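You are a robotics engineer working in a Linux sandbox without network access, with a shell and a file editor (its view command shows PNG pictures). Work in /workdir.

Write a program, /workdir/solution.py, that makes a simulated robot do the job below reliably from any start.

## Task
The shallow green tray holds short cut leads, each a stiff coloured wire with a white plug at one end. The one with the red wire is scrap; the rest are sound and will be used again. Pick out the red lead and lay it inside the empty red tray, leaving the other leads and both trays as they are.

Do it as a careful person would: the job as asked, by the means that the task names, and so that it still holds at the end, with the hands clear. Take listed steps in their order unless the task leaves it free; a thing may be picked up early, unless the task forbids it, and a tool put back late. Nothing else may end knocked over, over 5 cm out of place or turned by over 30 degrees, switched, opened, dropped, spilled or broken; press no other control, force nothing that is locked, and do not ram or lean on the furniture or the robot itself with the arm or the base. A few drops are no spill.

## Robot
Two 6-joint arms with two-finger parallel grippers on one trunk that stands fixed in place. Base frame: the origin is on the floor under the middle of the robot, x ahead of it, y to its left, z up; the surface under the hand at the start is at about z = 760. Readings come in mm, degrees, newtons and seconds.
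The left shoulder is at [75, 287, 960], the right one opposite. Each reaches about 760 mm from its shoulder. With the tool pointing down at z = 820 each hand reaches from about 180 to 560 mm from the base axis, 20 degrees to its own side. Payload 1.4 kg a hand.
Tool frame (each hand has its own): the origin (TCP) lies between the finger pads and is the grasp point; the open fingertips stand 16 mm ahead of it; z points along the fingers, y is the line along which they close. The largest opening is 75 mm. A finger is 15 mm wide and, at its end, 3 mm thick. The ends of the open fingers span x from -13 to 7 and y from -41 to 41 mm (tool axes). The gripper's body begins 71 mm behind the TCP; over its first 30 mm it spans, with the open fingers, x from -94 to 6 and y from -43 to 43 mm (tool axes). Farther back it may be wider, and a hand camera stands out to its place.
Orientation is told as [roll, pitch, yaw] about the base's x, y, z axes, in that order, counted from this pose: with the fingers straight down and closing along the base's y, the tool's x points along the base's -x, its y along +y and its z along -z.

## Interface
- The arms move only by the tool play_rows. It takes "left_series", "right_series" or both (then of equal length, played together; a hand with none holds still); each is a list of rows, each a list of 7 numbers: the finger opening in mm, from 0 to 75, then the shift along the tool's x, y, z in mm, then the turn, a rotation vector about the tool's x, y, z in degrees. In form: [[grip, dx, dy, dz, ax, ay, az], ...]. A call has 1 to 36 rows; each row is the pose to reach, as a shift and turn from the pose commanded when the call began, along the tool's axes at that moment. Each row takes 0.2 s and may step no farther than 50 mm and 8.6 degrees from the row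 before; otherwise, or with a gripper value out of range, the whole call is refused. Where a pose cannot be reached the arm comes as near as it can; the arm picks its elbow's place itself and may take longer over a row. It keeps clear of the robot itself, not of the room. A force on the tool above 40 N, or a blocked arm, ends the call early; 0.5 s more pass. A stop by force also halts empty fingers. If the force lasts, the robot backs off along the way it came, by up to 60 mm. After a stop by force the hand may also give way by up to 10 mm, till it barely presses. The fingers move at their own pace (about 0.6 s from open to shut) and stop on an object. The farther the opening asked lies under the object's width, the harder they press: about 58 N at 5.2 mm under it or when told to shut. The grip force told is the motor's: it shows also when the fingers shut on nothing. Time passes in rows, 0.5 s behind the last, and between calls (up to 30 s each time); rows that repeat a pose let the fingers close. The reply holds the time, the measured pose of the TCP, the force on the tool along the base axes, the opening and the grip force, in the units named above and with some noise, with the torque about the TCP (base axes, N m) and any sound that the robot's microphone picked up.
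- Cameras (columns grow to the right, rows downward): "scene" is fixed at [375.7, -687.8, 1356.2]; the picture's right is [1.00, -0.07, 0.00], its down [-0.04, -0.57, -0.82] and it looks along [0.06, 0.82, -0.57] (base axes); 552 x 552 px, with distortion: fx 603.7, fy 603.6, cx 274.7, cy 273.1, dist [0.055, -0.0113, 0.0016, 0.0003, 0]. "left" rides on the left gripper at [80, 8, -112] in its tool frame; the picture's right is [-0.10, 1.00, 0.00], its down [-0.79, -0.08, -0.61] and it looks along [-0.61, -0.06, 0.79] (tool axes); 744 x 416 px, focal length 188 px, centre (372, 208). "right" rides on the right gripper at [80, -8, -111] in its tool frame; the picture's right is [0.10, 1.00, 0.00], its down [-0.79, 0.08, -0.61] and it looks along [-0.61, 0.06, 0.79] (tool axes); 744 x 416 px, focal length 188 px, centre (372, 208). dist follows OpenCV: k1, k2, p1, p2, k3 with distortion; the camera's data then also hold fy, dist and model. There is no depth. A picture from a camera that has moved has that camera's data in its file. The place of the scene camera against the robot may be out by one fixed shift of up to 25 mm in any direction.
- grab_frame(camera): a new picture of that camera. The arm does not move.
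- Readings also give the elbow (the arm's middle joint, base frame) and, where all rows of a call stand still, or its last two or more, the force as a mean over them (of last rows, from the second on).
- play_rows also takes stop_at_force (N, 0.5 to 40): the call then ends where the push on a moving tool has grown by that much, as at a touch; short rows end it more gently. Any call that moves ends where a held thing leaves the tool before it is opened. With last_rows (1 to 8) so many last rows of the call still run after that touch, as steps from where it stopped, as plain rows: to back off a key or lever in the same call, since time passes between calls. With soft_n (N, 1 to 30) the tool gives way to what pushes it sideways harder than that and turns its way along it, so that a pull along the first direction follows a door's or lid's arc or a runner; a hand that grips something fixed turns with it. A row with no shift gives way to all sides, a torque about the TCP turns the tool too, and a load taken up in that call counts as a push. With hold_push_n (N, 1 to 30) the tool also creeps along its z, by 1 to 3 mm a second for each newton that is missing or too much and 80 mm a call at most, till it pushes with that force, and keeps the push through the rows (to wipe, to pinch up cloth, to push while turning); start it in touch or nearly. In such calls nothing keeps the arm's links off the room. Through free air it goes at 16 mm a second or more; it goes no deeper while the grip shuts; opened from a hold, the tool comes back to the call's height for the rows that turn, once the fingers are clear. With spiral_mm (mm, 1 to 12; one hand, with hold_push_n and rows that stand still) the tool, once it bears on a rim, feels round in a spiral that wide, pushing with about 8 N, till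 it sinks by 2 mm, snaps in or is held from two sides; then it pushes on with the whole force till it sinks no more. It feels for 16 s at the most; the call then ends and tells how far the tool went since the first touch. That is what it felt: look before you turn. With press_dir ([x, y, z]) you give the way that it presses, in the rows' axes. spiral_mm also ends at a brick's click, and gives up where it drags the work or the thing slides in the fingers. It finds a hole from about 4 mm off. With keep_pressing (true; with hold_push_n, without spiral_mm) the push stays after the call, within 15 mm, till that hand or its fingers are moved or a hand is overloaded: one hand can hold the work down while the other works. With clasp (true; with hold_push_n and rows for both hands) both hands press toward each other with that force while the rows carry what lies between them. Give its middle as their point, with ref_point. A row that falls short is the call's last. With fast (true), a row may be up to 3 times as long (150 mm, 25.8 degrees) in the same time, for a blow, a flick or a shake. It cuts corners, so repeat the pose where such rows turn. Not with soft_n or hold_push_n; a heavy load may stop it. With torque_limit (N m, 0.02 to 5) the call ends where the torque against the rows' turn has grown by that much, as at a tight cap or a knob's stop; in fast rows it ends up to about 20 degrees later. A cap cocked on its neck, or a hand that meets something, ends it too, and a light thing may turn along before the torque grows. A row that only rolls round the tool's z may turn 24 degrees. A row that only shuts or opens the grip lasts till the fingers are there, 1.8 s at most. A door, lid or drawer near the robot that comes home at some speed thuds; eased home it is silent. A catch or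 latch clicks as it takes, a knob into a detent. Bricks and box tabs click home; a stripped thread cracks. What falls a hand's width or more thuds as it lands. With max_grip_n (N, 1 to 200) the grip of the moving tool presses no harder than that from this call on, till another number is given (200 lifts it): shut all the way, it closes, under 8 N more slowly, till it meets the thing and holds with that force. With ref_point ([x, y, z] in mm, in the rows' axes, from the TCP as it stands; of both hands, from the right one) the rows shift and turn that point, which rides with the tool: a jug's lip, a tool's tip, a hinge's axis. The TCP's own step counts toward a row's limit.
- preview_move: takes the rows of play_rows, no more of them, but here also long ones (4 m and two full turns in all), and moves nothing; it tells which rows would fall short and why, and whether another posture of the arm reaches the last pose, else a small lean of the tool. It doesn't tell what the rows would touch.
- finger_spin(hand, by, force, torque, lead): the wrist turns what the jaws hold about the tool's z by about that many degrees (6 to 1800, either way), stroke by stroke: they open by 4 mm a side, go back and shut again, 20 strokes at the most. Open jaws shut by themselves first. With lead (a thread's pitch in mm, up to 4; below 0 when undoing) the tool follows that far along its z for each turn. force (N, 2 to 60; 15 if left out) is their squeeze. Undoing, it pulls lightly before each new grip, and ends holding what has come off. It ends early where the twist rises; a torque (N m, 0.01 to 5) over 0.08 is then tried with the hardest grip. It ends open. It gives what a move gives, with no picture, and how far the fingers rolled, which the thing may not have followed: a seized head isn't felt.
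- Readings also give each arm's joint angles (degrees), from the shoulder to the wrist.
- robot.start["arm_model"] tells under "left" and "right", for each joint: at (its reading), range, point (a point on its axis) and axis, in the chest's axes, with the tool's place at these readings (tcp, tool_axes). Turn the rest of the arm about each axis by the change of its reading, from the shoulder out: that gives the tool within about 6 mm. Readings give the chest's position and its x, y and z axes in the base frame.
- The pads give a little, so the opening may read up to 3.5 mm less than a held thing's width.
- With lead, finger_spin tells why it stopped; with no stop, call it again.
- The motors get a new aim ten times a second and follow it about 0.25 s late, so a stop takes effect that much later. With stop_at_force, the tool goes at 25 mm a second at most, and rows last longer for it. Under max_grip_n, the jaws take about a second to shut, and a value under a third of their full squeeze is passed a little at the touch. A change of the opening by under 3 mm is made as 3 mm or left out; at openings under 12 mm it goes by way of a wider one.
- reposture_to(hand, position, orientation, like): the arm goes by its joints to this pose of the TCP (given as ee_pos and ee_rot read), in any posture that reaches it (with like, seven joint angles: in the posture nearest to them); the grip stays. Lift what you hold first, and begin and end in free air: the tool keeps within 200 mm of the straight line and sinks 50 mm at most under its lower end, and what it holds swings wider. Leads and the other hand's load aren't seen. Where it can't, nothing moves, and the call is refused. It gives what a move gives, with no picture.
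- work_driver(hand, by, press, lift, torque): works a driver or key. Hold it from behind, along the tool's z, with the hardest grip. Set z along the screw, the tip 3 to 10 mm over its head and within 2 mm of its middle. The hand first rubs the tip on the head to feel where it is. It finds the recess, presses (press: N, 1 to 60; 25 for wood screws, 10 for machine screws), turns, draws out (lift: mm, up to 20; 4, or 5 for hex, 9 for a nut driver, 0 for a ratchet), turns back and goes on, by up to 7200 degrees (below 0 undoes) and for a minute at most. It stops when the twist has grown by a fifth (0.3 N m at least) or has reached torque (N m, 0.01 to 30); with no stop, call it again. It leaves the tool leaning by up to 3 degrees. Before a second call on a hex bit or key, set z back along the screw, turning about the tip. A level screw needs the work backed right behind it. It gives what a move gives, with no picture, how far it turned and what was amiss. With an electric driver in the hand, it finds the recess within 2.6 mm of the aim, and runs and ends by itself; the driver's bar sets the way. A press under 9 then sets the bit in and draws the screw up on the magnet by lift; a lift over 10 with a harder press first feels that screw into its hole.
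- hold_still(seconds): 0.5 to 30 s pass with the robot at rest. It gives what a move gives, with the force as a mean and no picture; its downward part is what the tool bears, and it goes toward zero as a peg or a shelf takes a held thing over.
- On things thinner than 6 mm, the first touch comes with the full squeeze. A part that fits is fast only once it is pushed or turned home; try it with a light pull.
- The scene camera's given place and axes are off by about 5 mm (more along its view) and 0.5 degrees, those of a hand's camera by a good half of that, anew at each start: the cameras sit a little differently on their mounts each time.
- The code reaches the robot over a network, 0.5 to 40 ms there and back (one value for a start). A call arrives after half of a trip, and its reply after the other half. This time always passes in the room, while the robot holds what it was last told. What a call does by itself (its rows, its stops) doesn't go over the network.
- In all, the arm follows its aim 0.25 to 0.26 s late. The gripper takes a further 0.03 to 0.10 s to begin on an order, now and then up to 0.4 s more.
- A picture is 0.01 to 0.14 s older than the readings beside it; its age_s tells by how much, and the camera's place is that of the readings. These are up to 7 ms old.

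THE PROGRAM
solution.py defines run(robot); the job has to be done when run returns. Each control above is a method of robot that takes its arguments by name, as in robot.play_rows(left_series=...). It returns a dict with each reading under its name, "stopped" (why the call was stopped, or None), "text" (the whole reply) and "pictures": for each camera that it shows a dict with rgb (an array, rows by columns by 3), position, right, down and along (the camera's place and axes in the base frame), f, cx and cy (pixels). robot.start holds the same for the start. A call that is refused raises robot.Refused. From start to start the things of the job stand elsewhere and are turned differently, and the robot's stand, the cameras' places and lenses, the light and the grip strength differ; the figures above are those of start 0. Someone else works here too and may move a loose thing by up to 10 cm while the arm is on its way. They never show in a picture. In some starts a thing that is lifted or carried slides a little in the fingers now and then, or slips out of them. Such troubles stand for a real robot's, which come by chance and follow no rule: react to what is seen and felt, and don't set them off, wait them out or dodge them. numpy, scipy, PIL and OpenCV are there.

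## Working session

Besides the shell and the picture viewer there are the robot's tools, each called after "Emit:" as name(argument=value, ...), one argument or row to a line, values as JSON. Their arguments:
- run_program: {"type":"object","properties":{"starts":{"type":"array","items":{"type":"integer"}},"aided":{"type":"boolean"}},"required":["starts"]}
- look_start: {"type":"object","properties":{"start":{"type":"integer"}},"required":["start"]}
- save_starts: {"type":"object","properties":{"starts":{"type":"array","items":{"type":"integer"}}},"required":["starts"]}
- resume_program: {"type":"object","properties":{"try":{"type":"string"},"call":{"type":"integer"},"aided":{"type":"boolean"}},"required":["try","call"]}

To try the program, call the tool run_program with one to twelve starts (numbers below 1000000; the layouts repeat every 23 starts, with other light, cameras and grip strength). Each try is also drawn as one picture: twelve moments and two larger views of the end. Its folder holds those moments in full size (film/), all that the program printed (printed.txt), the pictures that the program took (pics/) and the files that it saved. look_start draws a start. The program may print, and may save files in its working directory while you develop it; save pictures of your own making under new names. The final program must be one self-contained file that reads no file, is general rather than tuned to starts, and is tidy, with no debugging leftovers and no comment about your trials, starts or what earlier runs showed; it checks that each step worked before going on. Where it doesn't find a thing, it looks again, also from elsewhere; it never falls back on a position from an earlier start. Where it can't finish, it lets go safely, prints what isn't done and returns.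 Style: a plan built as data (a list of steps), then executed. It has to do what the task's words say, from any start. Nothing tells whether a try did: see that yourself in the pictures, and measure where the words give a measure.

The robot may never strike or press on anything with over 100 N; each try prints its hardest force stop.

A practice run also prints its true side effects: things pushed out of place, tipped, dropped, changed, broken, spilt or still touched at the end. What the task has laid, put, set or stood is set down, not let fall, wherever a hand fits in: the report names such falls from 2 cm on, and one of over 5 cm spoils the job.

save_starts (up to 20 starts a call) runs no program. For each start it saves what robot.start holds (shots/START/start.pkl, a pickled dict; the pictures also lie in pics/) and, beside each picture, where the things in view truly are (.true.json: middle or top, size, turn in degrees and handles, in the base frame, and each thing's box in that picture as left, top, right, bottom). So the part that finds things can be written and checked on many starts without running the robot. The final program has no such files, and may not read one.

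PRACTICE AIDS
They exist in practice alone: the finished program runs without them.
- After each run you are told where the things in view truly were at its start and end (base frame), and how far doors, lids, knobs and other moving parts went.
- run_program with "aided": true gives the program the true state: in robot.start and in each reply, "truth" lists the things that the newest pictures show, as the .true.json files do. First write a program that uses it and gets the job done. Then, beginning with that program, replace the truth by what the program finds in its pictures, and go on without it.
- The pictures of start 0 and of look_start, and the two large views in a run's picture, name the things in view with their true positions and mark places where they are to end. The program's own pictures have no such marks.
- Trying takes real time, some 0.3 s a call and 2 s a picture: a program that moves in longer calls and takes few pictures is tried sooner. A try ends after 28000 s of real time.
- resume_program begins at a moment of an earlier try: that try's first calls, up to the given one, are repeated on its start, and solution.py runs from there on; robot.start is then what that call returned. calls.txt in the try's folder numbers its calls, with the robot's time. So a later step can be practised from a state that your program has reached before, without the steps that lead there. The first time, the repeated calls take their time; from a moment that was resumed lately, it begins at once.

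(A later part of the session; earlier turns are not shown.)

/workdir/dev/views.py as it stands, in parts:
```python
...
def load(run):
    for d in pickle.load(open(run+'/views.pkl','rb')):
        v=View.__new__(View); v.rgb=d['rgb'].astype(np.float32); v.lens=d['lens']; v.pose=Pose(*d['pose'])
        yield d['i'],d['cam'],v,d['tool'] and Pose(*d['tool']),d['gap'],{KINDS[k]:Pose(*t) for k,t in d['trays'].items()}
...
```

Emit:
run_program(
  starts=[69,75,76,80],
  aided=true,
)

```text
start 69: the program ran to its end; ended at 252 s after 146 calls; force stops 0; side effects: none; picture: runs/013_start69/film.png
truly, at the start (base frame, mm): stiff lead middle [450.0, -59.0, 772.0], turned 0.0 degrees; red reject tray top [670.0, -59.0, 764.0], turned 90.0 degrees; stiff lead middle [450.0, -146.0, 772.0], turned 0.0 degrees; crimped lead middle [450.0, -99.0, 772.0], turned 0.0 degrees; stiff lead middle [458.0, -123.0, 772.0], turned 0.0 degrees; gearbox casting middle [456.0, 215.0, 809.0], turned 87.0 degrees; stiff lead middle [455.0, 28.0, 772.0], turned 0.0 degrees; stiff lead middle [445.0, 5.0, 772.0], turned 0.0 degrees; crimped lead middle [450.0, -19.0, 772.0], turned 0.0 degrees; crimped lead tray middle [450.0, -59.0, 770.0], turned 0.0 degrees; gearbox casting middle [457.0, 300.0, 809.0], turned 93.0 degrees; gearbox casting middle [546.0, 212.0, 809.0], turned 84.0 degrees; gearbox casting middle [544.0, 299.0, 809.0], turned 85.0 degrees; gearbox casting middle [455.0, 384.0, 809.0], turned 86.0 degrees; tray middle [500.0, 341.0, 782.0], turned 90.0 degrees; gearbox casting middle [546.0, 383.0, 809.0], turned 90.0 degrees
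truly, at the end (base frame, mm): stiff lead middle [673.0, -125.0, 771.0], turned -9.0 degrees; red reject tray top [671.0, -60.0, 764.0], turned 90.0 degrees; gearbox casting middle [455.0, 384.0, 809.0], turned 86.0 degrees; gearbox casting middle [457.0, 300.0, 809.0], turned 93.0 degrees; gearbox casting middle [456.0, 215.0, 809.0], turned 87.0 degrees; gearbox casting middle [457.0, 469.0, 809.0], turned 85.0 degrees; tray middle [500.0, 341.0, 782.0], turned 90.0 degrees; stiff lead middle [452.0, -154.0, 772.0], turned -3.0 degrees; gearbox casting middle [544.0, 299.0, 809.0], turned 85.0 degrees; gearbox casting middle [546.0, 383.0, 809.0], turned 90.0 degrees; stiff lead middle [459.0, -129.0, 772.0], turned 0.0 degrees; crimped lead middle [451.0, -111.0, 772.0], turned -8.0 degrees; gearbox casting middle [545.0, 468.0, 809.0], turned 95.0 degrees; gearbox casting middle [546.0, 212.0, 809.0], turned 84.0 degrees; crimped lead tray middle [453.0, -66.0, 770.0], turned 2.0 degrees; crimped lead middle [445.0, -26.0, 772.0], turned -1.0 degrees
  ! drop at 130 [[519.0, -30.0, 771.0], 85.0, 90]
  ! recovered after 1 attempts (6, 5, -4) 39
  ! drop at 145 [[509.0, -79.0, 775.0], 109.0, 99]
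  ! recovered after 1 attempts (35, 0, -10) 10
  ! drop at 160 [[521.0, -98.0, 791.0], -40.0, 90]
  ! recovered after 1 attempts (6, 0, -4) 42
Done: the red lead lies in the red tray.

start 75: the program ran to its end; ended at 402 s after 234 calls; force stops 0; side effects: none; picture: runs/013_start75/film.png
truly, at the start (base frame, mm): stiff lead middle [450.0, 47.0, 772.0], turned 0.0 degrees; red reject tray top [721.0, 11.0, 764.0], turned 90.0 degrees; stiff lead middle [445.0, 111.0, 772.0], turned 0.0 degrees; stiff lead middle [455.0, 134.0, 772.0], turned 0.0 degrees; crimped lead middle [450.0, 87.0, 772.0], turned 0.0 degrees; stiff lead middle [450.0, -40.0, 772.0], turned 0.0 degrees; stiff lead middle [458.0, -17.0, 772.0], turned 0.0 degrees; crimped lead middle [450.0, 7.0, 772.0], turned 0.0 degrees; crimped lead tray middle [450.0, 47.0, 770.0], turned 0.0 degrees; gearbox casting middle [456.0, 321.0, 809.0], turned 87.0 degrees; gearbox casting middle [546.0, 318.0, 809.0], turned 84.0 degrees; gearbox casting middle [457.0, 406.0, 809.0], turned 93.0 degrees; gearbox casting middle [544.0, 405.0, 809.0], turned 85.0 degrees; gearbox casting middle [455.0, 490.0, 809.0], turned 86.0 degrees; tray middle [500.0, 447.0, 782.0], turned 90.0 degrees
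truly, at the end (base frame, mm): stiff lead middle [737.0, -12.0, 768.0], turned 20.0 degrees; red reject tray top [723.0, 12.0, 764.0], turned 90.0 degrees; gearbox casting middle [456.0, 321.0, 809.0], turned 87.0 degrees; gearbox casting middle [457.0, 406.0, 809.0], turned 93.0 degrees; gearbox casting middle [455.0, 490.0, 809.0], turned 86.0 degrees; gearbox casting middle [546.0, 318.0, 809.0], turned 84.0 degrees; tray middle [500.0, 447.0, 782.0], turned 90.0 degrees; gearbox casting middle [544.0, 405.0, 809.0], turned 85.0 degrees; stiff lead middle [456.0, 133.0, 772.0], turned 0.0 degrees; stiff lead middle [446.0, 110.0, 772.0], turned 0.0 degrees; gearbox casting middle [457.0, 575.0, 809.0], turned 85.0 degrees; gearbox casting middle [546.0, 489.0, 809.0], turned 90.0 degrees; crimped lead middle [451.0, 86.0, 772.0], turned 0.0 degrees; stiff lead middle [451.0, -41.0, 772.0], turned 0.0 degrees; gearbox casting middle [545.0, 574.0, 809.0], turned 95.0 degrees; crimped lead tray middle [451.0, 46.0, 770.0], turned 0.0 degrees
  ! drop at 145 [[571.0, 50.0, 793.0], -9.0, 90]
  ! recovered after 1 attempts (6, 0, -4) 42
  ! drop at 175 [[558.0, 19.0, 778.0], 40.0, 179]
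Could not line the fingers up with the lead: the fingers would not line up with the lead.
Could not line the fingers up with the lead: the fingers would not line up with the lead.
Could not line the fingers up with the lead: the fingers would not line up with the lead.
Could not plan the grasp: the lead is out of the left arm's reach.
  ! recovered after 5 attempts (-3, 0, -4) 42
  ! drop at 200 [[575.0, 43.0, 790.0], -4.0, 165]
  ! recovered after 1 attempts (6, 0, -4) 42
Done: the red lead lies in the red tray.

start 76: the program ran to its end; ended at 336 s after 228 calls; force stops 0; side effects: none; picture: runs/013_start76/film.png
truly, at the start (base frame, mm): stiff lead middle [400.0, 114.0, 772.0], turned 0.0 degrees; red reject tray top [615.0, 96.0, 764.0], turned 91.0 degrees; stiff lead middle [400.0, 27.0, 772.0], turned 0.0 degrees; stiff lead middle [408.0, 50.0, 772.0], turned 0.0 degrees; crimped lead middle [400.0, 74.0, 772.0], turned 0.0 degrees; stiff lead middle [395.0, 178.0, 772.0], turned 0.0 degrees; crimped lead middle [400.0, 154.0, 772.0], turned 0.0 degrees; stiff lead middle [405.0, 201.0, 772.0], turned 0.0 degrees; crimped lead tray middle [400.0, 114.0, 770.0], turned 0.0 degrees; gearbox casting middle [406.0, 388.0, 809.0], turned 87.0 degrees; gearbox casting middle [496.0, 385.0, 809.0], turned 84.0 degrees; gearbox casting middle [407.0, 473.0, 809.0], turned 93.0 degrees; red reject tray middle [615.0, 96.0, 782.0], turned 91.0 degrees; gearbox casting middle [494.0, 472.0, 809.0], turned 85.0 degrees; tray middle [450.0, 514.0, 782.0], turned 90.0 degrees
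truly, at the end (base frame, mm): stiff lead middle [412.0, 153.0, 782.0], turned 162.0 degrees; red reject tray top [615.0, 96.0, 764.0], turned 91.0 degrees; gearbox casting middle [406.0, 388.0, 809.0], turned 87.0 degrees; gearbox casting middle [407.0, 473.0, 809.0], turned 93.0 degrees; stiff lead middle [414.0, 197.0, 772.0], turned 0.0 degrees; stiff lead middle [404.0, 174.0, 772.0], turned 0.0 degrees; gearbox casting middle [496.0, 385.0, 809.0], turned 84.0 degrees; crimped lead middle [408.0, 146.0, 772.0], turned 7.0 degrees; gearbox casting middle [405.0, 557.0, 809.0], turned 86.0 degrees; gearbox casting middle [494.0, 472.0, 809.0], turned 85.0 degrees; tray middle [450.0, 514.0, 782.0], turned 90.0 degrees; crimped lead tray middle [409.0, 110.0, 770.0], turned 0.0 degrees; crimped lead middle [410.0, 70.0, 772.0], turned 0.0 degrees; gearbox casting middle [496.0, 556.0, 809.0], turned 90.0 degrees; gearbox casting middle [407.0, 642.0, 809.0], turned 85.0 degrees; stiff lead middle [418.0, 46.0, 772.0], turned 0.0 degrees
  ! drop at 150 [[453.0, 111.0, 834.0], -178.0, 90]
  ! recovered after 1 attempts (6, 0, -4) 28
  ! call 58 heard: thud
  ! drop at 135 [[412.0, 153.0, 782.0], 162.0, 10]
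Could not plan the grasp: the lead is out of the left arm's reach.
Could not plan the grasp: the lead is out of the right arm's reach.
Could not plan the grasp: the lead is out of the left arm's reach.
Could not plan the grasp: the lead is out of the right arm's reach.
Could not plan the grasp: the lead is out of the left arm's reach.
Could not plan the grasp: the lead is out of the right arm's reach.
Could not plan the grasp: the lead is out of the left arm's reach.
Could not plan the grasp: the lead is out of the right arm's reach.
Could not plan the grasp: the lead is out of the left arm's reach.
Could not plan the grasp: the lead is out of the right arm's reach.
Could not plan the grasp: the lead is out of the left arm's reach.
Could not plan the grasp: the lead is out of the right arm's reach.
Could not plan the grasp: the lead is out of the left arm's reach.
Could not plan the grasp: the lead is out of the right arm's reach.
Could not plan the grasp: the lead is out of the left arm's reach.
Could not plan the grasp: the lead is out of the right arm's reach.
Could not plan the grasp: the lead is out of the left arm's reach.
Not done: the red lead is not in the red tray.

start 80: the program ran to its end; ended at 380 s after 263 calls; force stops 0; side effects: none; picture: runs/013_start80/film.png
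truly, at the start (base frame, mm): stiff lead middle [450.0, 71.0, 772.0], turned 0.0 degrees; red reject tray top [705.0, 92.0, 764.0], turned 174.0 degrees; stiff lead middle [450.0, -16.0, 772.0], turned 0.0 degrees; stiff lead middle [458.0, 7.0, 772.0], turned 0.0 degrees; crimped lead middle [450.0, 31.0, 772.0], turned 0.0 degrees; stiff lead middle [445.0, 135.0, 772.0], turned 0.0 degrees; stiff lead middle [455.0, 158.0, 772.0], turned 0.0 degrees; crimped lead middle [450.0, 111.0, 772.0], turned 0.0 degrees; crimped lead tray middle [450.0, 71.0, 770.0], turned 0.0 degrees; gearbox casting middle [456.0, 345.0, 809.0], turned 87.0 degrees; gearbox casting middle [457.0, 430.0, 809.0], turned 93.0 degrees; gearbox casting middle [546.0, 342.0, 809.0], turned 84.0 degrees; gearbox casting middle [544.0, 429.0, 809.0], turned 85.0 degrees; gearbox casting middle [455.0, 514.0, 809.0], turned 86.0 degrees; tray middle [500.0, 471.0, 782.0], turned 90.0 degrees
truly, at the end (base frame, mm): stiff lead middle [394.0, 34.0, 780.0], turned -166.0 degrees; red reject tray top [705.0, 92.0, 764.0], turned 174.0 degrees; gearbox casting middle [456.0, 345.0, 809.0], turned 87.0 degrees; gearbox casting middle [457.0, 430.0, 809.0], turned 93.0 degrees; gearbox casting middle [455.0, 514.0, 809.0], turned 86.0 degrees; stiff lead middle [455.0, 158.0, 772.0], turned 0.0 degrees; stiff lead middle [445.0, 135.0, 772.0], turned 0.0 degrees; gearbox casting middle [546.0, 342.0, 809.0], turned 84.0 degrees; tray middle [500.0, 471.0, 782.0], turned 90.0 degrees; gearbox casting middle [544.0, 429.0, 809.0], turned 85.0 degrees; crimped lead middle [450.0, 111.0, 772.0], turned 0.0 degrees; gearbox casting middle [457.0, 599.0, 809.0], turned 85.0 degrees; gearbox casting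 middle [546.0, 513.0, 809.0], turned 90.0 degrees; crimped lead tray middle [450.0, 71.0, 770.0], turned 0.0 degrees; crimped lead middle [450.0, 28.0, 772.0], turned -2.0 degrees; gearbox casting middle [545.0, 598.0, 809.0], turned 95.0 degrees
  ! drop at 140 [[558.0, 71.0, 801.0], 14.0, 26]
  ! recovered after 1 attempts (6, 0, -4) 42
  ! drop at 155 [[394.0, 34.0, 780.0], -166.0, 174]
Could not look at the lead from above: the hand camera does not see the red lead.
Could not plan the grasp: the lead is out of the left arm's reach.
Could not plan the grasp: the lead is out of the right arm's reach.
Could not look at the lead from above: the hand camera does not see the red lead.
Could not line the fingers up with the lead: the hand camera does not see the red lead.
Could not look at the lead from above: the hand camera does not see the red lead.
Could not plan the grasp: the lead is out of the left arm's reach.
Could not plan the grasp: the lead is out of the right arm's reach.
Could not plan the grasp: the lead is out of the left arm's reach.
Could not plan the grasp: the lead is out of the right arm's reach.
Could not plan the grasp: the lead is out of the left arm's reach.
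Could not plan the grasp: the lead is out of the right arm's reach.
Could not plan the grasp: the lead is out of the left arm's reach.
Could not plan the grasp: the lead is out of the right arm's reach.
Could not look at the lead from above: the hand camera does not see the red lead.
Could not plan the grasp: the lead is out of the left arm's reach.
Could not plan the grasp: the lead is out of the right arm's reach.
Not done: the red lead is not in the red tray.
```

```bash
cd /workdir && sed -n '/drop at 175/,/would not line/p' runs/013_start75/trace.txt | grep -v -E "scene|^--|quality" | cut -c1-140 | head -30; python3 - <<'E'
import pickle,cv2,numpy as np
ims=[]
for run,k,picks in (('013_start75',1,(0,1,2,3)),('013_start76',1,(0,1)),('013_start80',1,(0,1))):
    L=pickle.load(open('runs/'+run+'/log.pkl','rb'))
    d=[i for i,(n,kw,r) in enumerate(L) if n=='play_rows' and any(s[0][0]==0 and s[-1][0]==28 for k,s in kw.items() if 'series' in k)][k]
    fr=[i for i in range(d,len(L)) if L[i][0]=='grab_frame' and L[i][1]['camera']!='scene']
    for p in picks:
        i=fr[p]; im=L[i][2]['pictures'][L[i][1]['camera']]['rgb'][0:260,212:532,::-1].copy()
        cv2.putText(im,run[-2:]+':%d'%i,(5,250),0,0.5,(0,255,255),2); ims.append(im)
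cv2.imwrite('dev/sheet.png',np.vstack([np.hstack(ims[i:i+4]) for i in (0,4)]))
E
```

```text
  ! drop at 175 [[558.0, 19.0, 778.0], 40.0, 179]
Could not carry it over the red tray: HOME.
  seen lead (array([527.,  -9., 772.]), 42)
  hand green tray (array([448.,  43.]), -178, array([-2.9,  1.3, -0.7]), 0.66)
  lie [(16, 0, 0.66), (3, 20, 0.64), (3, 18, 0.63)]
  lead [508.4 -16.9 788. ] 38.1
  margin 5 [42]
  choose left Grip(tip=(6, 0, -4), width=18.0, opening=33.0, tilt=42)
  hand green tray (array([453.,  40.]), 2, array([-0.3,  1.5, -0.6]), 0.59)
  lie [(16, 0, 0.45), (3, 20, 0.58), (3, 18, 0.61)]
  lead [521.1 -16.7 774.7] 43.1
  miss -15.3 11.9
  hand green tray (array([451.,  40.]), 2, array([-3. ,  2. , -0.4]), 0.52)
  lie [(23, -12, 0.35), (3, 20, 0.48), (3, 18, 0.5)]
  lead [524.8 -13.5 774.7] 44.0
  miss -27.6 24.8
  hand green tray (array([451.,  44.]), 2, array([-3.7,  2.4,  0.1]), 0.54)
  lie [(22, -12, 0.35), (3, 20, 0.45), (3, 18, 0.49)]
  lead [524.3 -11.5 775.2] 43.5
  miss -26.1 21.9
  hand green tray (array([453.,  42.]), 3, array([-1.6,  1.6, -0.5]), 0.56)
  lie [(16, 0, 0.49), (3, 20, 0.57), (3, 18, 0.61)]
  lead [521.9 -14.7 775.2] 42.7
  miss -12.9 12.1
  hand green tray (array([450.,  43.]), 2, array([-2.6,  2.2,  0.2]), 0.49)
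  lie [(22, -12, 0.31), (3, 18, 0.45)]
  lead [525.5 -10.4 775.2] 43.5
  miss -19.3 12.5
  hand green tray (array([453.,  42.]), 3, array([-2.1,  1.8, -0.3]), 0.54)
  lie [(23, -12, 0.35), (3, 20, 0.51), (3, 18, 0.56)]
```

View /workdir/dev/sheet.png

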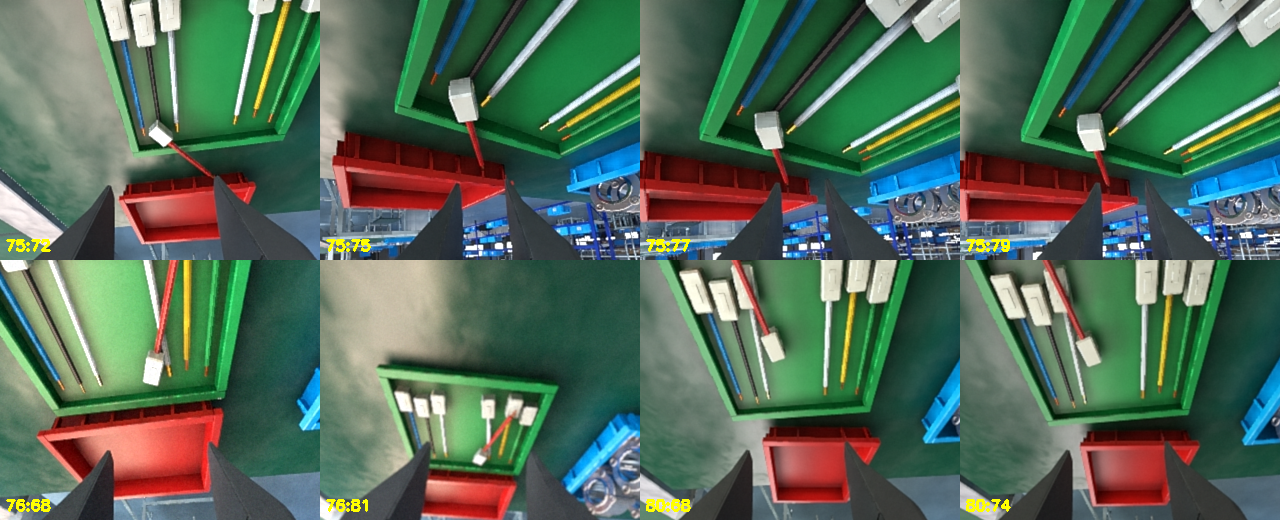

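```bash
cd /workdir && wc -l main.py && sed -n 1,420p main.py
```

```text
925 main.py
"""Pick the red lead out of the green tray and lay it in the red tray.

The motor readings miss the hand's true pose by millimetres and degrees, so every
hand picture is levelled against a tray's rim, the camera is located against the
fingers that it sees, and all fine moves are made from what that camera measures.
Lengths are in mm, angles in degrees, forces in N.
"""
import copy
import functools
import itertools
from collections import namedtuple

import cv2
import numpy as np
from scipy.spatial.transform import Rotation

# ---------------------------------------------------------------- the things

TABLE = 760.0
BENCH = ((140, 1000), (-520, 520))      # x and y range in which things are looked for
TRAY_FLOOR, TRAY_RIM, TRAY_LIP, TRAY_INSET = 4.0, 12.0, 10.0, 8.5


class TrayKind:
    def __init__(self, name, channel, size, load=0):
        self.name, self.channel = name, channel
        self.half, self.height = np.array(size[:2]) / 2, size[2]
        self.load = load                    # height of what stands in it


GREEN = TrayKind("green tray", 1, (200, 220, 20))
RED = TrayKind("red tray", 0, (240, 200, 45))
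BLUE = TrayKind("blue tray", 2, (210, 380, 45), load=95)

# A lead's frame sits in the middle of its plug, with x along the wire and z up.
PLUG = np.array([15.0, 9.0, 8.0])       # half sizes
WIRE_RADIUS, WIRE_Z = 3.0, -5.0
BALANCE, WIRE_END, LEAD_END = 35.0, 112.0, 125.0        # x of the balance point, the insulation's end and the tip
PLUG_CORNERS = np.array([*itertools.product(*zip(PLUG, -PLUG))])
LEAD_CORNERS = np.vstack([PLUG_CORNERS, (LEAD_END, 0, -PLUG[2])])

# ---------------------------------------------------------------- the robot

AHEAD, LEFT, UP = np.eye(3)
FINGERS_DOWN = np.diag([-1.0, 1.0, -1.0])
# Tool frame; y counts outward from a finger's inner face.
FINGERTIP = np.array([7.0, 0.0, 16.0])
FINGER_OUTLINE = np.array([(-41.7, 0, -35), (-3.6, 0, 16), (7, 1.4, 16), (7, 5, -6), (7, 16.4, -38)])
FINGER_ROOT = np.array([(7, 30, -71), (-60, 30, -71)])
CAMERA, CAMERA_RADIUS = np.array([80.0, 0.0, -112.0]), 20.0
WIDE, NARROW, SHUT = 75.0, 33.0, 0.0    # finger openings
GRIP_FORCE, GUARD_FORCE = 35.0, 25.0
TILTS = (0, 5, 10, 15, 20, 24, 28, 32, 36, 39, 42)      # leaning the fingers forward lengthens the reach
PITCHES, ROLLS, YAWS = (0, 4, 8, 12, 16, 22, 30, 40), (0, -10, 10, -20, 20, -30, 30), range(-48, 49, 8)
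LOOK_TILT, LOOK_HEIGHT = 18.0, TABLE + 160
PARK = np.array([270.0, 340.0, 1020.0])
CARRY_HEIGHT = TABLE + RED.height + 27                  # of the lead's lowest point
HOVER = np.array([-12.0, 0.0, 55.0])                    # from where the plug comes down to its place
ATTEMPTS = 10

# Ways to take a lead, best first: where the fingertips go in its frame, and its width there.
Grip = namedtuple("Grip", "tip width opening tilt", defaults=[0])
GRIPS = [grip for aside in (0, 5, -5) for grip in (
    *(Grip((along, aside, -4), 2 * PLUG[1], NARROW) for along in (6, -3)),
    *(Grip((along, aside, -10), 2 * WIRE_RADIUS, 21.0) for along in (35, 60, 85)))]


class Trouble(Exception):
    """A step did not work."""


# ---------------------------------------------------------------- geometry

def turn(x=0.0, y=0.0, z=0.0):
    """The rotation with this rotation vector."""
    return cv2.Rodrigues(np.radians([x, y, z], dtype=float))[0]


class Pose:
    """A place and an orientation; `a @ b` chains poses, `a(points)` maps points."""

    def __init__(self, at, axes=np.eye(3)):
        self.at, self.axes = np.array(at, float), np.array(axes, float)

    def __call__(self, points):
        return np.asarray(points) @ self.axes.T + self.at

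    def __matmul__(self, other):
        return Pose(self(other.at), self.axes @ other.axes)

    def inverse(self):
        return Pose(-self.at @ self.axes, self.axes.T)

    def shifted(self, shift):
        return Pose(self.at + shift, self.axes)

    @property
    def yaw(self):
        return np.degrees(np.arctan2(self.axes[1, 0], self.axes[0, 0]))

    def level(self):
        return Pose(self.at, turn(z=self.yaw))


def leaning(at, tilt, yaw=0.0):
    """A tool pose with the fingers pointing down and `tilt` forward."""
    return Pose(at, turn(z=yaw) @ turn(y=-tilt) @ FINGERS_DOWN)


def levelling(error, pivot):
    """The correction for a (height, roll, pitch) error, turning about `pivot`."""
    axes = turn(error[1], error[2])
    return Pose(pivot - axes @ pivot + error[0] * UP, axes)


def depth_inside(kind, tray, points):
    """How far inside a tray's walls the points lie, seen from above."""
    return (kind.half - TRAY_RIM - np.abs(tray.inverse()(points)[..., :2])).min(-1)


def skyline(trays, points, margin):
    """The height of the tallest floor, wall or load within `margin` of each point, seen from above."""
    top = np.full(points.shape[:-1], TABLE)
    for kind, tray in trays.items():
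        depth = depth_inside(kind, tray, points)
        height = np.maximum(np.where(depth < margin, kind.height, TRAY_FLOOR), kind.load)
        top = np.maximum(top, TABLE + height * (depth > -TRAY_RIM - margin))
    return top


def resting(trays, lead):
    """The lead let down onto the trays' floors and walls from above this pose."""
    along, slopes = np.arange(5 - PLUG[0], LEAD_END - 5, 2), np.arange(-30, 61, 2)
    ground = skyline(trays, lead(np.outer(along, AHEAD)), -2)
    heights = (ground - np.outer(np.sin(np.radians(slopes)), along - BALANCE)).max(1)
    axes = turn(z=lead.yaw) @ turn(y=-slopes[heights.argmin()])
    return Pose((*lead.at[:2], heights.min() + axes[2] @ (-BALANCE, 0, PLUG[2])), axes)


def wire_points(along):
    return np.outer(along, AHEAD) + WIRE_Z * UP


def lies_in(kind, tray, lead):
    points = lead(LEAD_CORNERS)
    return depth_inside(kind, tray, points).min() > -4 and points[:, 2].max() < TABLE + kind.height


# ---------------------------------------------------------------- pictures

class View:
    """An undistorted picture and the pose of its camera."""

    def __init__(self, picture):
        self.lens = np.array([[picture["f"], 0, picture["cx"] - 0.5],
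                              [0, picture.get("fy", picture["f"]), picture["cy"] - 0.5], [0, 0, 1]])
        rgb = np.ascontiguousarray(picture["rgb"])
        if picture.get("dist") is not None:
            rgb = cv2.undistort(rgb, self.lens, np.asarray(picture["dist"], float))
        self.rgb = rgb.astype(np.float32)
        self.pose = Pose(picture["position"], np.column_stack([picture[k] for k in ("right", "down", "along")]))

    def moved(self, motion):
        view = copy.copy(self)
        view.pose = motion @ self.pose
        return view

    def project(self, points):
        rays = self.pose.inverse()(points) @ self.lens.T
        return rays[..., :2] / np.maximum(rays[..., 2:], 1e-3)

    def ground(self, z):
        """Where each pixel's ray meets height z, and whether that is on the bench."""
        rows, columns = np.indices(self.rgb.shape[:2])
        rays = np.stack([columns, rows, np.ones_like(rows)], -1) @ np.linalg.inv(self.lens).T @ self.pose.axes.T
        points = self.pose.at + rays * (z - self.pose.at[2]) / np.minimum(rays[..., 2:], -1e-6)
        low, high = np.transpose(BENCH)
        return points, ((points[..., :2] > low) & (points[..., :2] < high)).all(-1)

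    def excess(self, channel):
        """By how much one colour outweighs the other two."""
        return self.rgb[..., channel] - np.delete(self.rgb, channel, -1).max(-1)

    def redness(self, low=0.0, high=0.35):
        """From 0 to 1 as the share of pure red goes from `low` to `high`, whatever the brightness."""
        return np.clip((self.excess(0) / (self.rgb[..., 0] + 20) - low) / (high - low), 0, 1)

    def lead_features(self):
        """Images that are high on a plug and on a red wire, even a wire on red ground."""
        stands_out = np.abs(self.rgb - cv2.medianBlur(self.rgb.astype(np.uint8), 21)).sum(-1)
        return [self.rgb.min(-1) / 30, (self.rgb[..., 0] - self.rgb[..., 1] + stands_out) / 50]


def sample(image, pixels):
    pixels = pixels.astype(np.float32)
    return cv2.remap(image, pixels[..., 0], pixels[..., 1], cv2.INTER_LINEAR, borderMode=cv2.BORDER_REPLICATE)


class Edges:
    """Points on a model's edges. Each edge is (start, end, outward, weight per feature image),
    and the features are expected to fall off in the outward direction."""

    def __init__(self, edges, count):
        start, end, outward, weights = (np.array(column, float) for column in zip(*edges))
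        span = (end - start)[:, None]
        on = start[:, None] + span * ((np.arange(count) + 0.5) / count)[:, None]
        self.points = np.stack([on, on + 0.001 * span, on + 0.05 * outward[:, None]]).reshape(3, -1, 3)
        self.weights = np.repeat(weights, count, 0)

    def fit(self, draw, features, guess, spread, scales):
        """Find the parameters at which draw(parameters, points) lays the edges on the picture's.

        `spread` is how far each parameter may be from `guess`; `scales` are the search widths in
        pixels, coarse to fine. Returns the parameters and the mean edge contrast (0 to 1)."""
        random = np.random.default_rng(0)
        spread, found = np.array(spread, float), np.zeros(len(guess))
        size = features[0].shape[::-1]
        score = 0.0
        for scale in scales:
            values = guess + found * spread
            on, ahead, outward = draw(values, self.points)
            seen = ((on > 2) & (on < np.subtract(size, 3))).all(1)
            if seen.mean() < 0.4:
                return values, 0.0
            normal = (ahead - on)[:, ::-1] * (1, -1)
            normal *= (np.sign(((outward - on) * normal).sum(1)) / (np.hypot(*normal.T) + 1e-12))[:, None]
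            slope = np.column_stack([((draw(values + 0.01 * step, self.points[0]) - on) * normal).sum(1) / 0.01
                                     for step in np.diag(spread)])[seen]
            across = on[seen, None] + normal[seen, None] * (np.arange(-72, 73) * scale / 8)[:, None]
            table = 0
            for feature, weights in zip(features, self.weights[seen].T / self.weights[seen].sum()):
                profile = sample(cv2.GaussianBlur(feature, (0, 0), scale / 2), across)
                fall = profile[:, :-16] - profile[:, 16:]
                table = table + np.maximum(fall / (np.abs(fall) + 1), -0.2) * weights[:, None]
            table[:, [0, -1]] = 0
            shape = np.linalg.cholesky(np.linalg.inv(slope.T @ slope / len(slope) / scale ** 2 + np.eye(len(found))))
            best = np.zeros(len(found))
            for radius in (1.5, 1.0, 0.7, 0.45, 0.3, 0.2, 0.12, 0.07):
                trials = best + radius * random.standard_normal((300, len(found))) @ shape.T
                bins = np.clip(np.rint(trials @ slope.T * 8 / scale) + 64, 0, 128).astype(int)
                scores = table[np.arange(len(slope)), bins].sum(1) - 0.004 * ((found + trials) ** 2).sum(1)
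                best, score = trials[np.argsort(scores)[-8:]].mean(0), scores.max()
            found = found + best
        return guess + found * spread, score


def camera_offset(view, tool, gap):
    """Where the hand camera sits against its stated place (tool axes), from the fingers' outlines."""
    edges = []
    for side in (1, -1):
        corners = (FINGER_OUTLINE + (0, gap / 2, 0)) * (1, side, 1)
        edges += [(corners[i], corners[i + 1], (0, side * way, 0), [1]) for i, way in enumerate((-1, -1, 1, 1))]
    brightest, local = view.rgb.max(-1), view.moved(tool.inverse())
    dark_grey = (2 * view.rgb.min(-1) - 3 * brightest) / 25
    return Edges(edges, 14).fit(lambda offset, points: local.project(points - offset),
                                [dark_grey], np.zeros(3), (3, 3, 3), (5, 3, 2, 1.2, 1.2))


def tray_edges(kind, eye):
    """The edges of a tray that show from `eye` (tray frame); weights are for shading and outline."""
    edges = []
    outline = 1.0 if kind is RED else 0.0   # a green outline is unreliable on a green bench
    for axis, sign in itertools.product((0, 1), (1, -1)):
        out, along = sign * np.eye(3)[axis], np.eye(3)[1 - axis]
        away = eye @ out - kind.half[axis]
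        lip_shows = away > 10
        foot_shows = lip_shows and TRAY_INSET * (eye[2] - kind.height) < 0.8 * away * (kind.height - TRAY_LIP)
        lines = [(0, kind.height, out, (1, outline * (not lip_shows))), (TRAY_RIM, kind.height, -out, (0.5, 0))]
        if lip_shows:
            lines.append((0, kind.height - TRAY_LIP, -UP, (0.7, outline * (not foot_shows))))
        if foot_shows:
            lines.append((TRAY_INSET, 0, -UP, (0.4, outline)))
        for inset, z, outward, weights in lines:
            middle, reach = out * (kind.half[axis] - inset) + z * UP, along * (kind.half[1 - axis] - inset)
            edges.append((middle - reach, middle + reach, outward, weights))
    return Edges(edges, 24)


def tray_patch(view, kind):
    """The pixels of the largest patch in a tray's colour, and where they lie at rim height."""
    points, on_bench = view.ground(TABLE + kind.height)
    if not on_bench.any():
        return on_bench, points
    if kind is RED:
        mask = cv2.morphologyEx(np.uint8(on_bench & (view.redness() > 0.4)), cv2.MORPH_OPEN, np.ones((7, 7)))
    else:
        colour = cv2.GaussianBlur(view.excess(kind.channel), (0, 0), 1)
        mask = np.uint8(on_bench & (colour > max(30, 0.58 * np.percentile(colour[on_bench], 99.5))))
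    joined = cv2.dilate(mask, np.ones((9, 9)))
    labels = cv2.connectedComponents(joined)[1]
    return (labels == np.bincount(labels[mask > 0], minlength=1).argmax()) & (mask > 0), points


def tray_guesses(view, kind):
    """Rough poses (x, y, yaw) that lay the tray over its patch, which may be partly hidden."""
    mask, points = tray_patch(view, kind)
    if mask.sum() < 300:
        return []
    middle, size, angle = cv2.minAreaRect(points[mask][:, :2].astype(np.float32))
    guesses = []
    for quarter, corner in itertools.product((0, 1), ((0, 0), (1, 1), (1, -1), (-1, 1), (-1, -1))):
        spare = np.array(size) / 2 - np.roll(kind.half, quarter)
        guesses.append((*(middle + turn(z=angle)[:2, :2] @ (spare * corner)), angle + 90 * quarter))
    return guesses


Sighting = namedtuple("Sighting", "tray error score")


def find_tray(view, kind, pivot, error, doubt, expected=None):
    """A tray's pose together with the view's (height, roll, pitch) error about `pivot`, or None."""
    features = [(view.rgb[..., kind.channel] + 2 * view.excess(kind.channel).clip(0)) / 60, 4 * view.redness()]

    def place(values):
        return Pose((values[0], values[1], TABLE), turn(z=values[2]))

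    def draw(values, points):
        return view.moved(levelling(values[3:], pivot)).project(place(values)(points))

    def fit(values, scales):
        edges = tray_edges(kind, place(values).inverse()(view.pose.at))
        return edges.fit(draw, features, np.r_[values[:3], error], (25, 25, 6, *doubt), scales)

    def rank(result):
        values, score = result
        as_before = expected is not None and abs(np.cos(np.radians(values[2] - expected.yaw))) > 0.97
        return score + 0.06 * as_before

    guesses = tray_guesses(view.moved(levelling(error, pivot)), kind)
    if expected is not None:
        guesses.append((*expected.at[:2], expected.yaw))
    rough = sorted((fit(guess, (12, 8, 5, 3)) for guess in guesses), key=rank)
    fine = [fit(values, (8, 5, 3, 2, 1.2, 1.2)) for values, _ in rough[-3:]]
    values, score = max(fine, key=rank, default=(None, 0))
    return Sighting(place(values), values[3:], score) if score > 0.36 else None


def lead_edges(eye):
    """The edges that show from `eye` (lead frame); weights are for the plug and the wire."""
    def shows(face):
        return eye @ face > PLUG @ np.abs(face)

    edges = []
    for face, other in itertools.permutations([*np.eye(3), *-np.eye(3)], 2):
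        if face @ other == 0 and shows(face) and (face[2] == 1 or not shows(other)):
            middle, reach = (face + other) * PLUG, np.cross(face, other) * PLUG
            edges.append((middle - reach, middle + reach, other if shows(other) else face + other, (1, 0)))
    aside = np.cross(AHEAD, eye) / np.hypot(*eye[1:]) * WIRE_RADIUS
    near, far, end = wire_points((45, WIRE_END - 3, WIRE_END))
    edges += [(near + side, far + side, side, (0, 2)) for side in (aside, -aside)]
    edges.append((end - aside / 2, end + aside / 2, AHEAD, (0, 1)))
    return Edges(edges, 12)


def fit_lead(view, guess):
    """Refine a lead's place and yaw, and score it."""
    def place(values):
        return Pose(guess.at + guess.level().axes[:, :2] @ values[:2], turn(z=values[2]) @ guess.axes)

    values, score = lead_edges(guess.inverse()(view.pose.at)).fit(
        lambda values, points: view.project(place(values)(points)),
        view.lead_features, np.zeros(3), (8, 6, 5), (4, 3, 2, 1.2, 1.2))
    return place(values), score


def lead_guesses(view):
    """Level poses at which a thin red line meets something white, with how well they match."""
    cell, cells, z = 2.0, 560, TABLE + TRAY_FLOOR + PLUG[2]
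    on_bench = view.ground(z)[1]
    colours = np.dstack([view.rgb, view.redness(0.2, 0.4) * on_bench]).astype(np.float32)
    white = np.clip((2.5 * view.rgb.min(-1) - 1.5 * view.rgb.max(-1)) / 110, 0, 1) * on_bench
    matches = []
    for yaw in range(0, 180, 3):
        axes = turn(z=yaw)
        grid = Pose(np.r_[np.mean(BENCH, 1), z] - axes @ (cell * cells / 2, cell * cells / 2, 0), axes)

        def flatten(image, height, patch):
            local = view.pose.inverse() @ grid.shifted(height * UP)
            warp = view.lens @ np.column_stack([cell * local.axes[:, :2], local.at])
            flags = cv2.INTER_LINEAR | cv2.WARP_INVERSE_MAP
            return cv2.blur(cv2.warpPerspective(image, warp, (cells, cells), flags=flags), patch)

        line, plug = flatten(colours, 0, (11, 1)), flatten(white, PLUG[2], (13, 7))
        plug -= np.minimum(np.roll(plug, 10, 0), np.roll(plug, -10, 0))
        rows, columns = np.nonzero(plug > 0.25)
        for way in (1, -1):
            ahead = (columns + way * np.array([[18], [28], [38], [48]])) % cells
            middle, left, right = (line[(rows + step) % cells, ahead] for step in (0, 4, -4))
            ridge = np.maximum(np.abs(2 * middle - left - right) - np.abs(left - right), 0)
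            shade = ridge[..., :3].sum(-1)
            match = plug[rows, columns] * (middle[..., 3] * (shade / (shade + 25) + ridge[..., 3] / 4)).mean(0)
            for best in np.argsort(match)[-1:]:
                spot = Pose((cell * columns[best], cell * rows[best], 0), turn(z=90 - 90 * way))
                matches.append((match[best], grid @ spot))
    guesses = []
    for match, pose in sorted(matches, key=lambda entry: -entry[0]):
        if match > 0.15 and all(np.linalg.norm(pose.at - other.at) > 25 for other, _ in guesses):
            guesses.append((pose, match))
    return guesses[:4]


def lead_shows(view, lead):
    """How clearly a white plug and a red wire show at this pose, from 0 to 1."""
    def at(image, points):
        return sample(image, view.project(lead(points))[None])[0]

    darkest = cv2.GaussianBlur(view.rgb.min(-1), (0, 0), 0.7)
    top = np.median(at(darkest, [(x, y, PLUG[2]) for x in (-9, 0, 9) for y in (-5, 5)]))
    corners = view.project(lead(PLUG_CORNERS))
    outline = cv2.convexHull(corners.astype(np.float32))[:, 0]
    ring = np.vstack([np.linspace(a, b, 6) for a, b in zip(outline, np.roll(outline, 1, 0))])
    around = sample(darkest, (ring + 0.45 * (ring - corners.mean(0)))[None])[0]
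    wire = at(view.redness(0.2, 0.4), wire_points(np.linspace(45, WIRE_END - 8, 15)))
    return np.mean(around < 0.8 * top) * wire.mean()


def wire_is_red(view, lead):
    """Whether red shows just ahead of the plug; this works from too near for a fit."""
    ahead = [wire_points(range(35, 85, 5)) + aside * LEFT for aside in range(-8, 9)]
```

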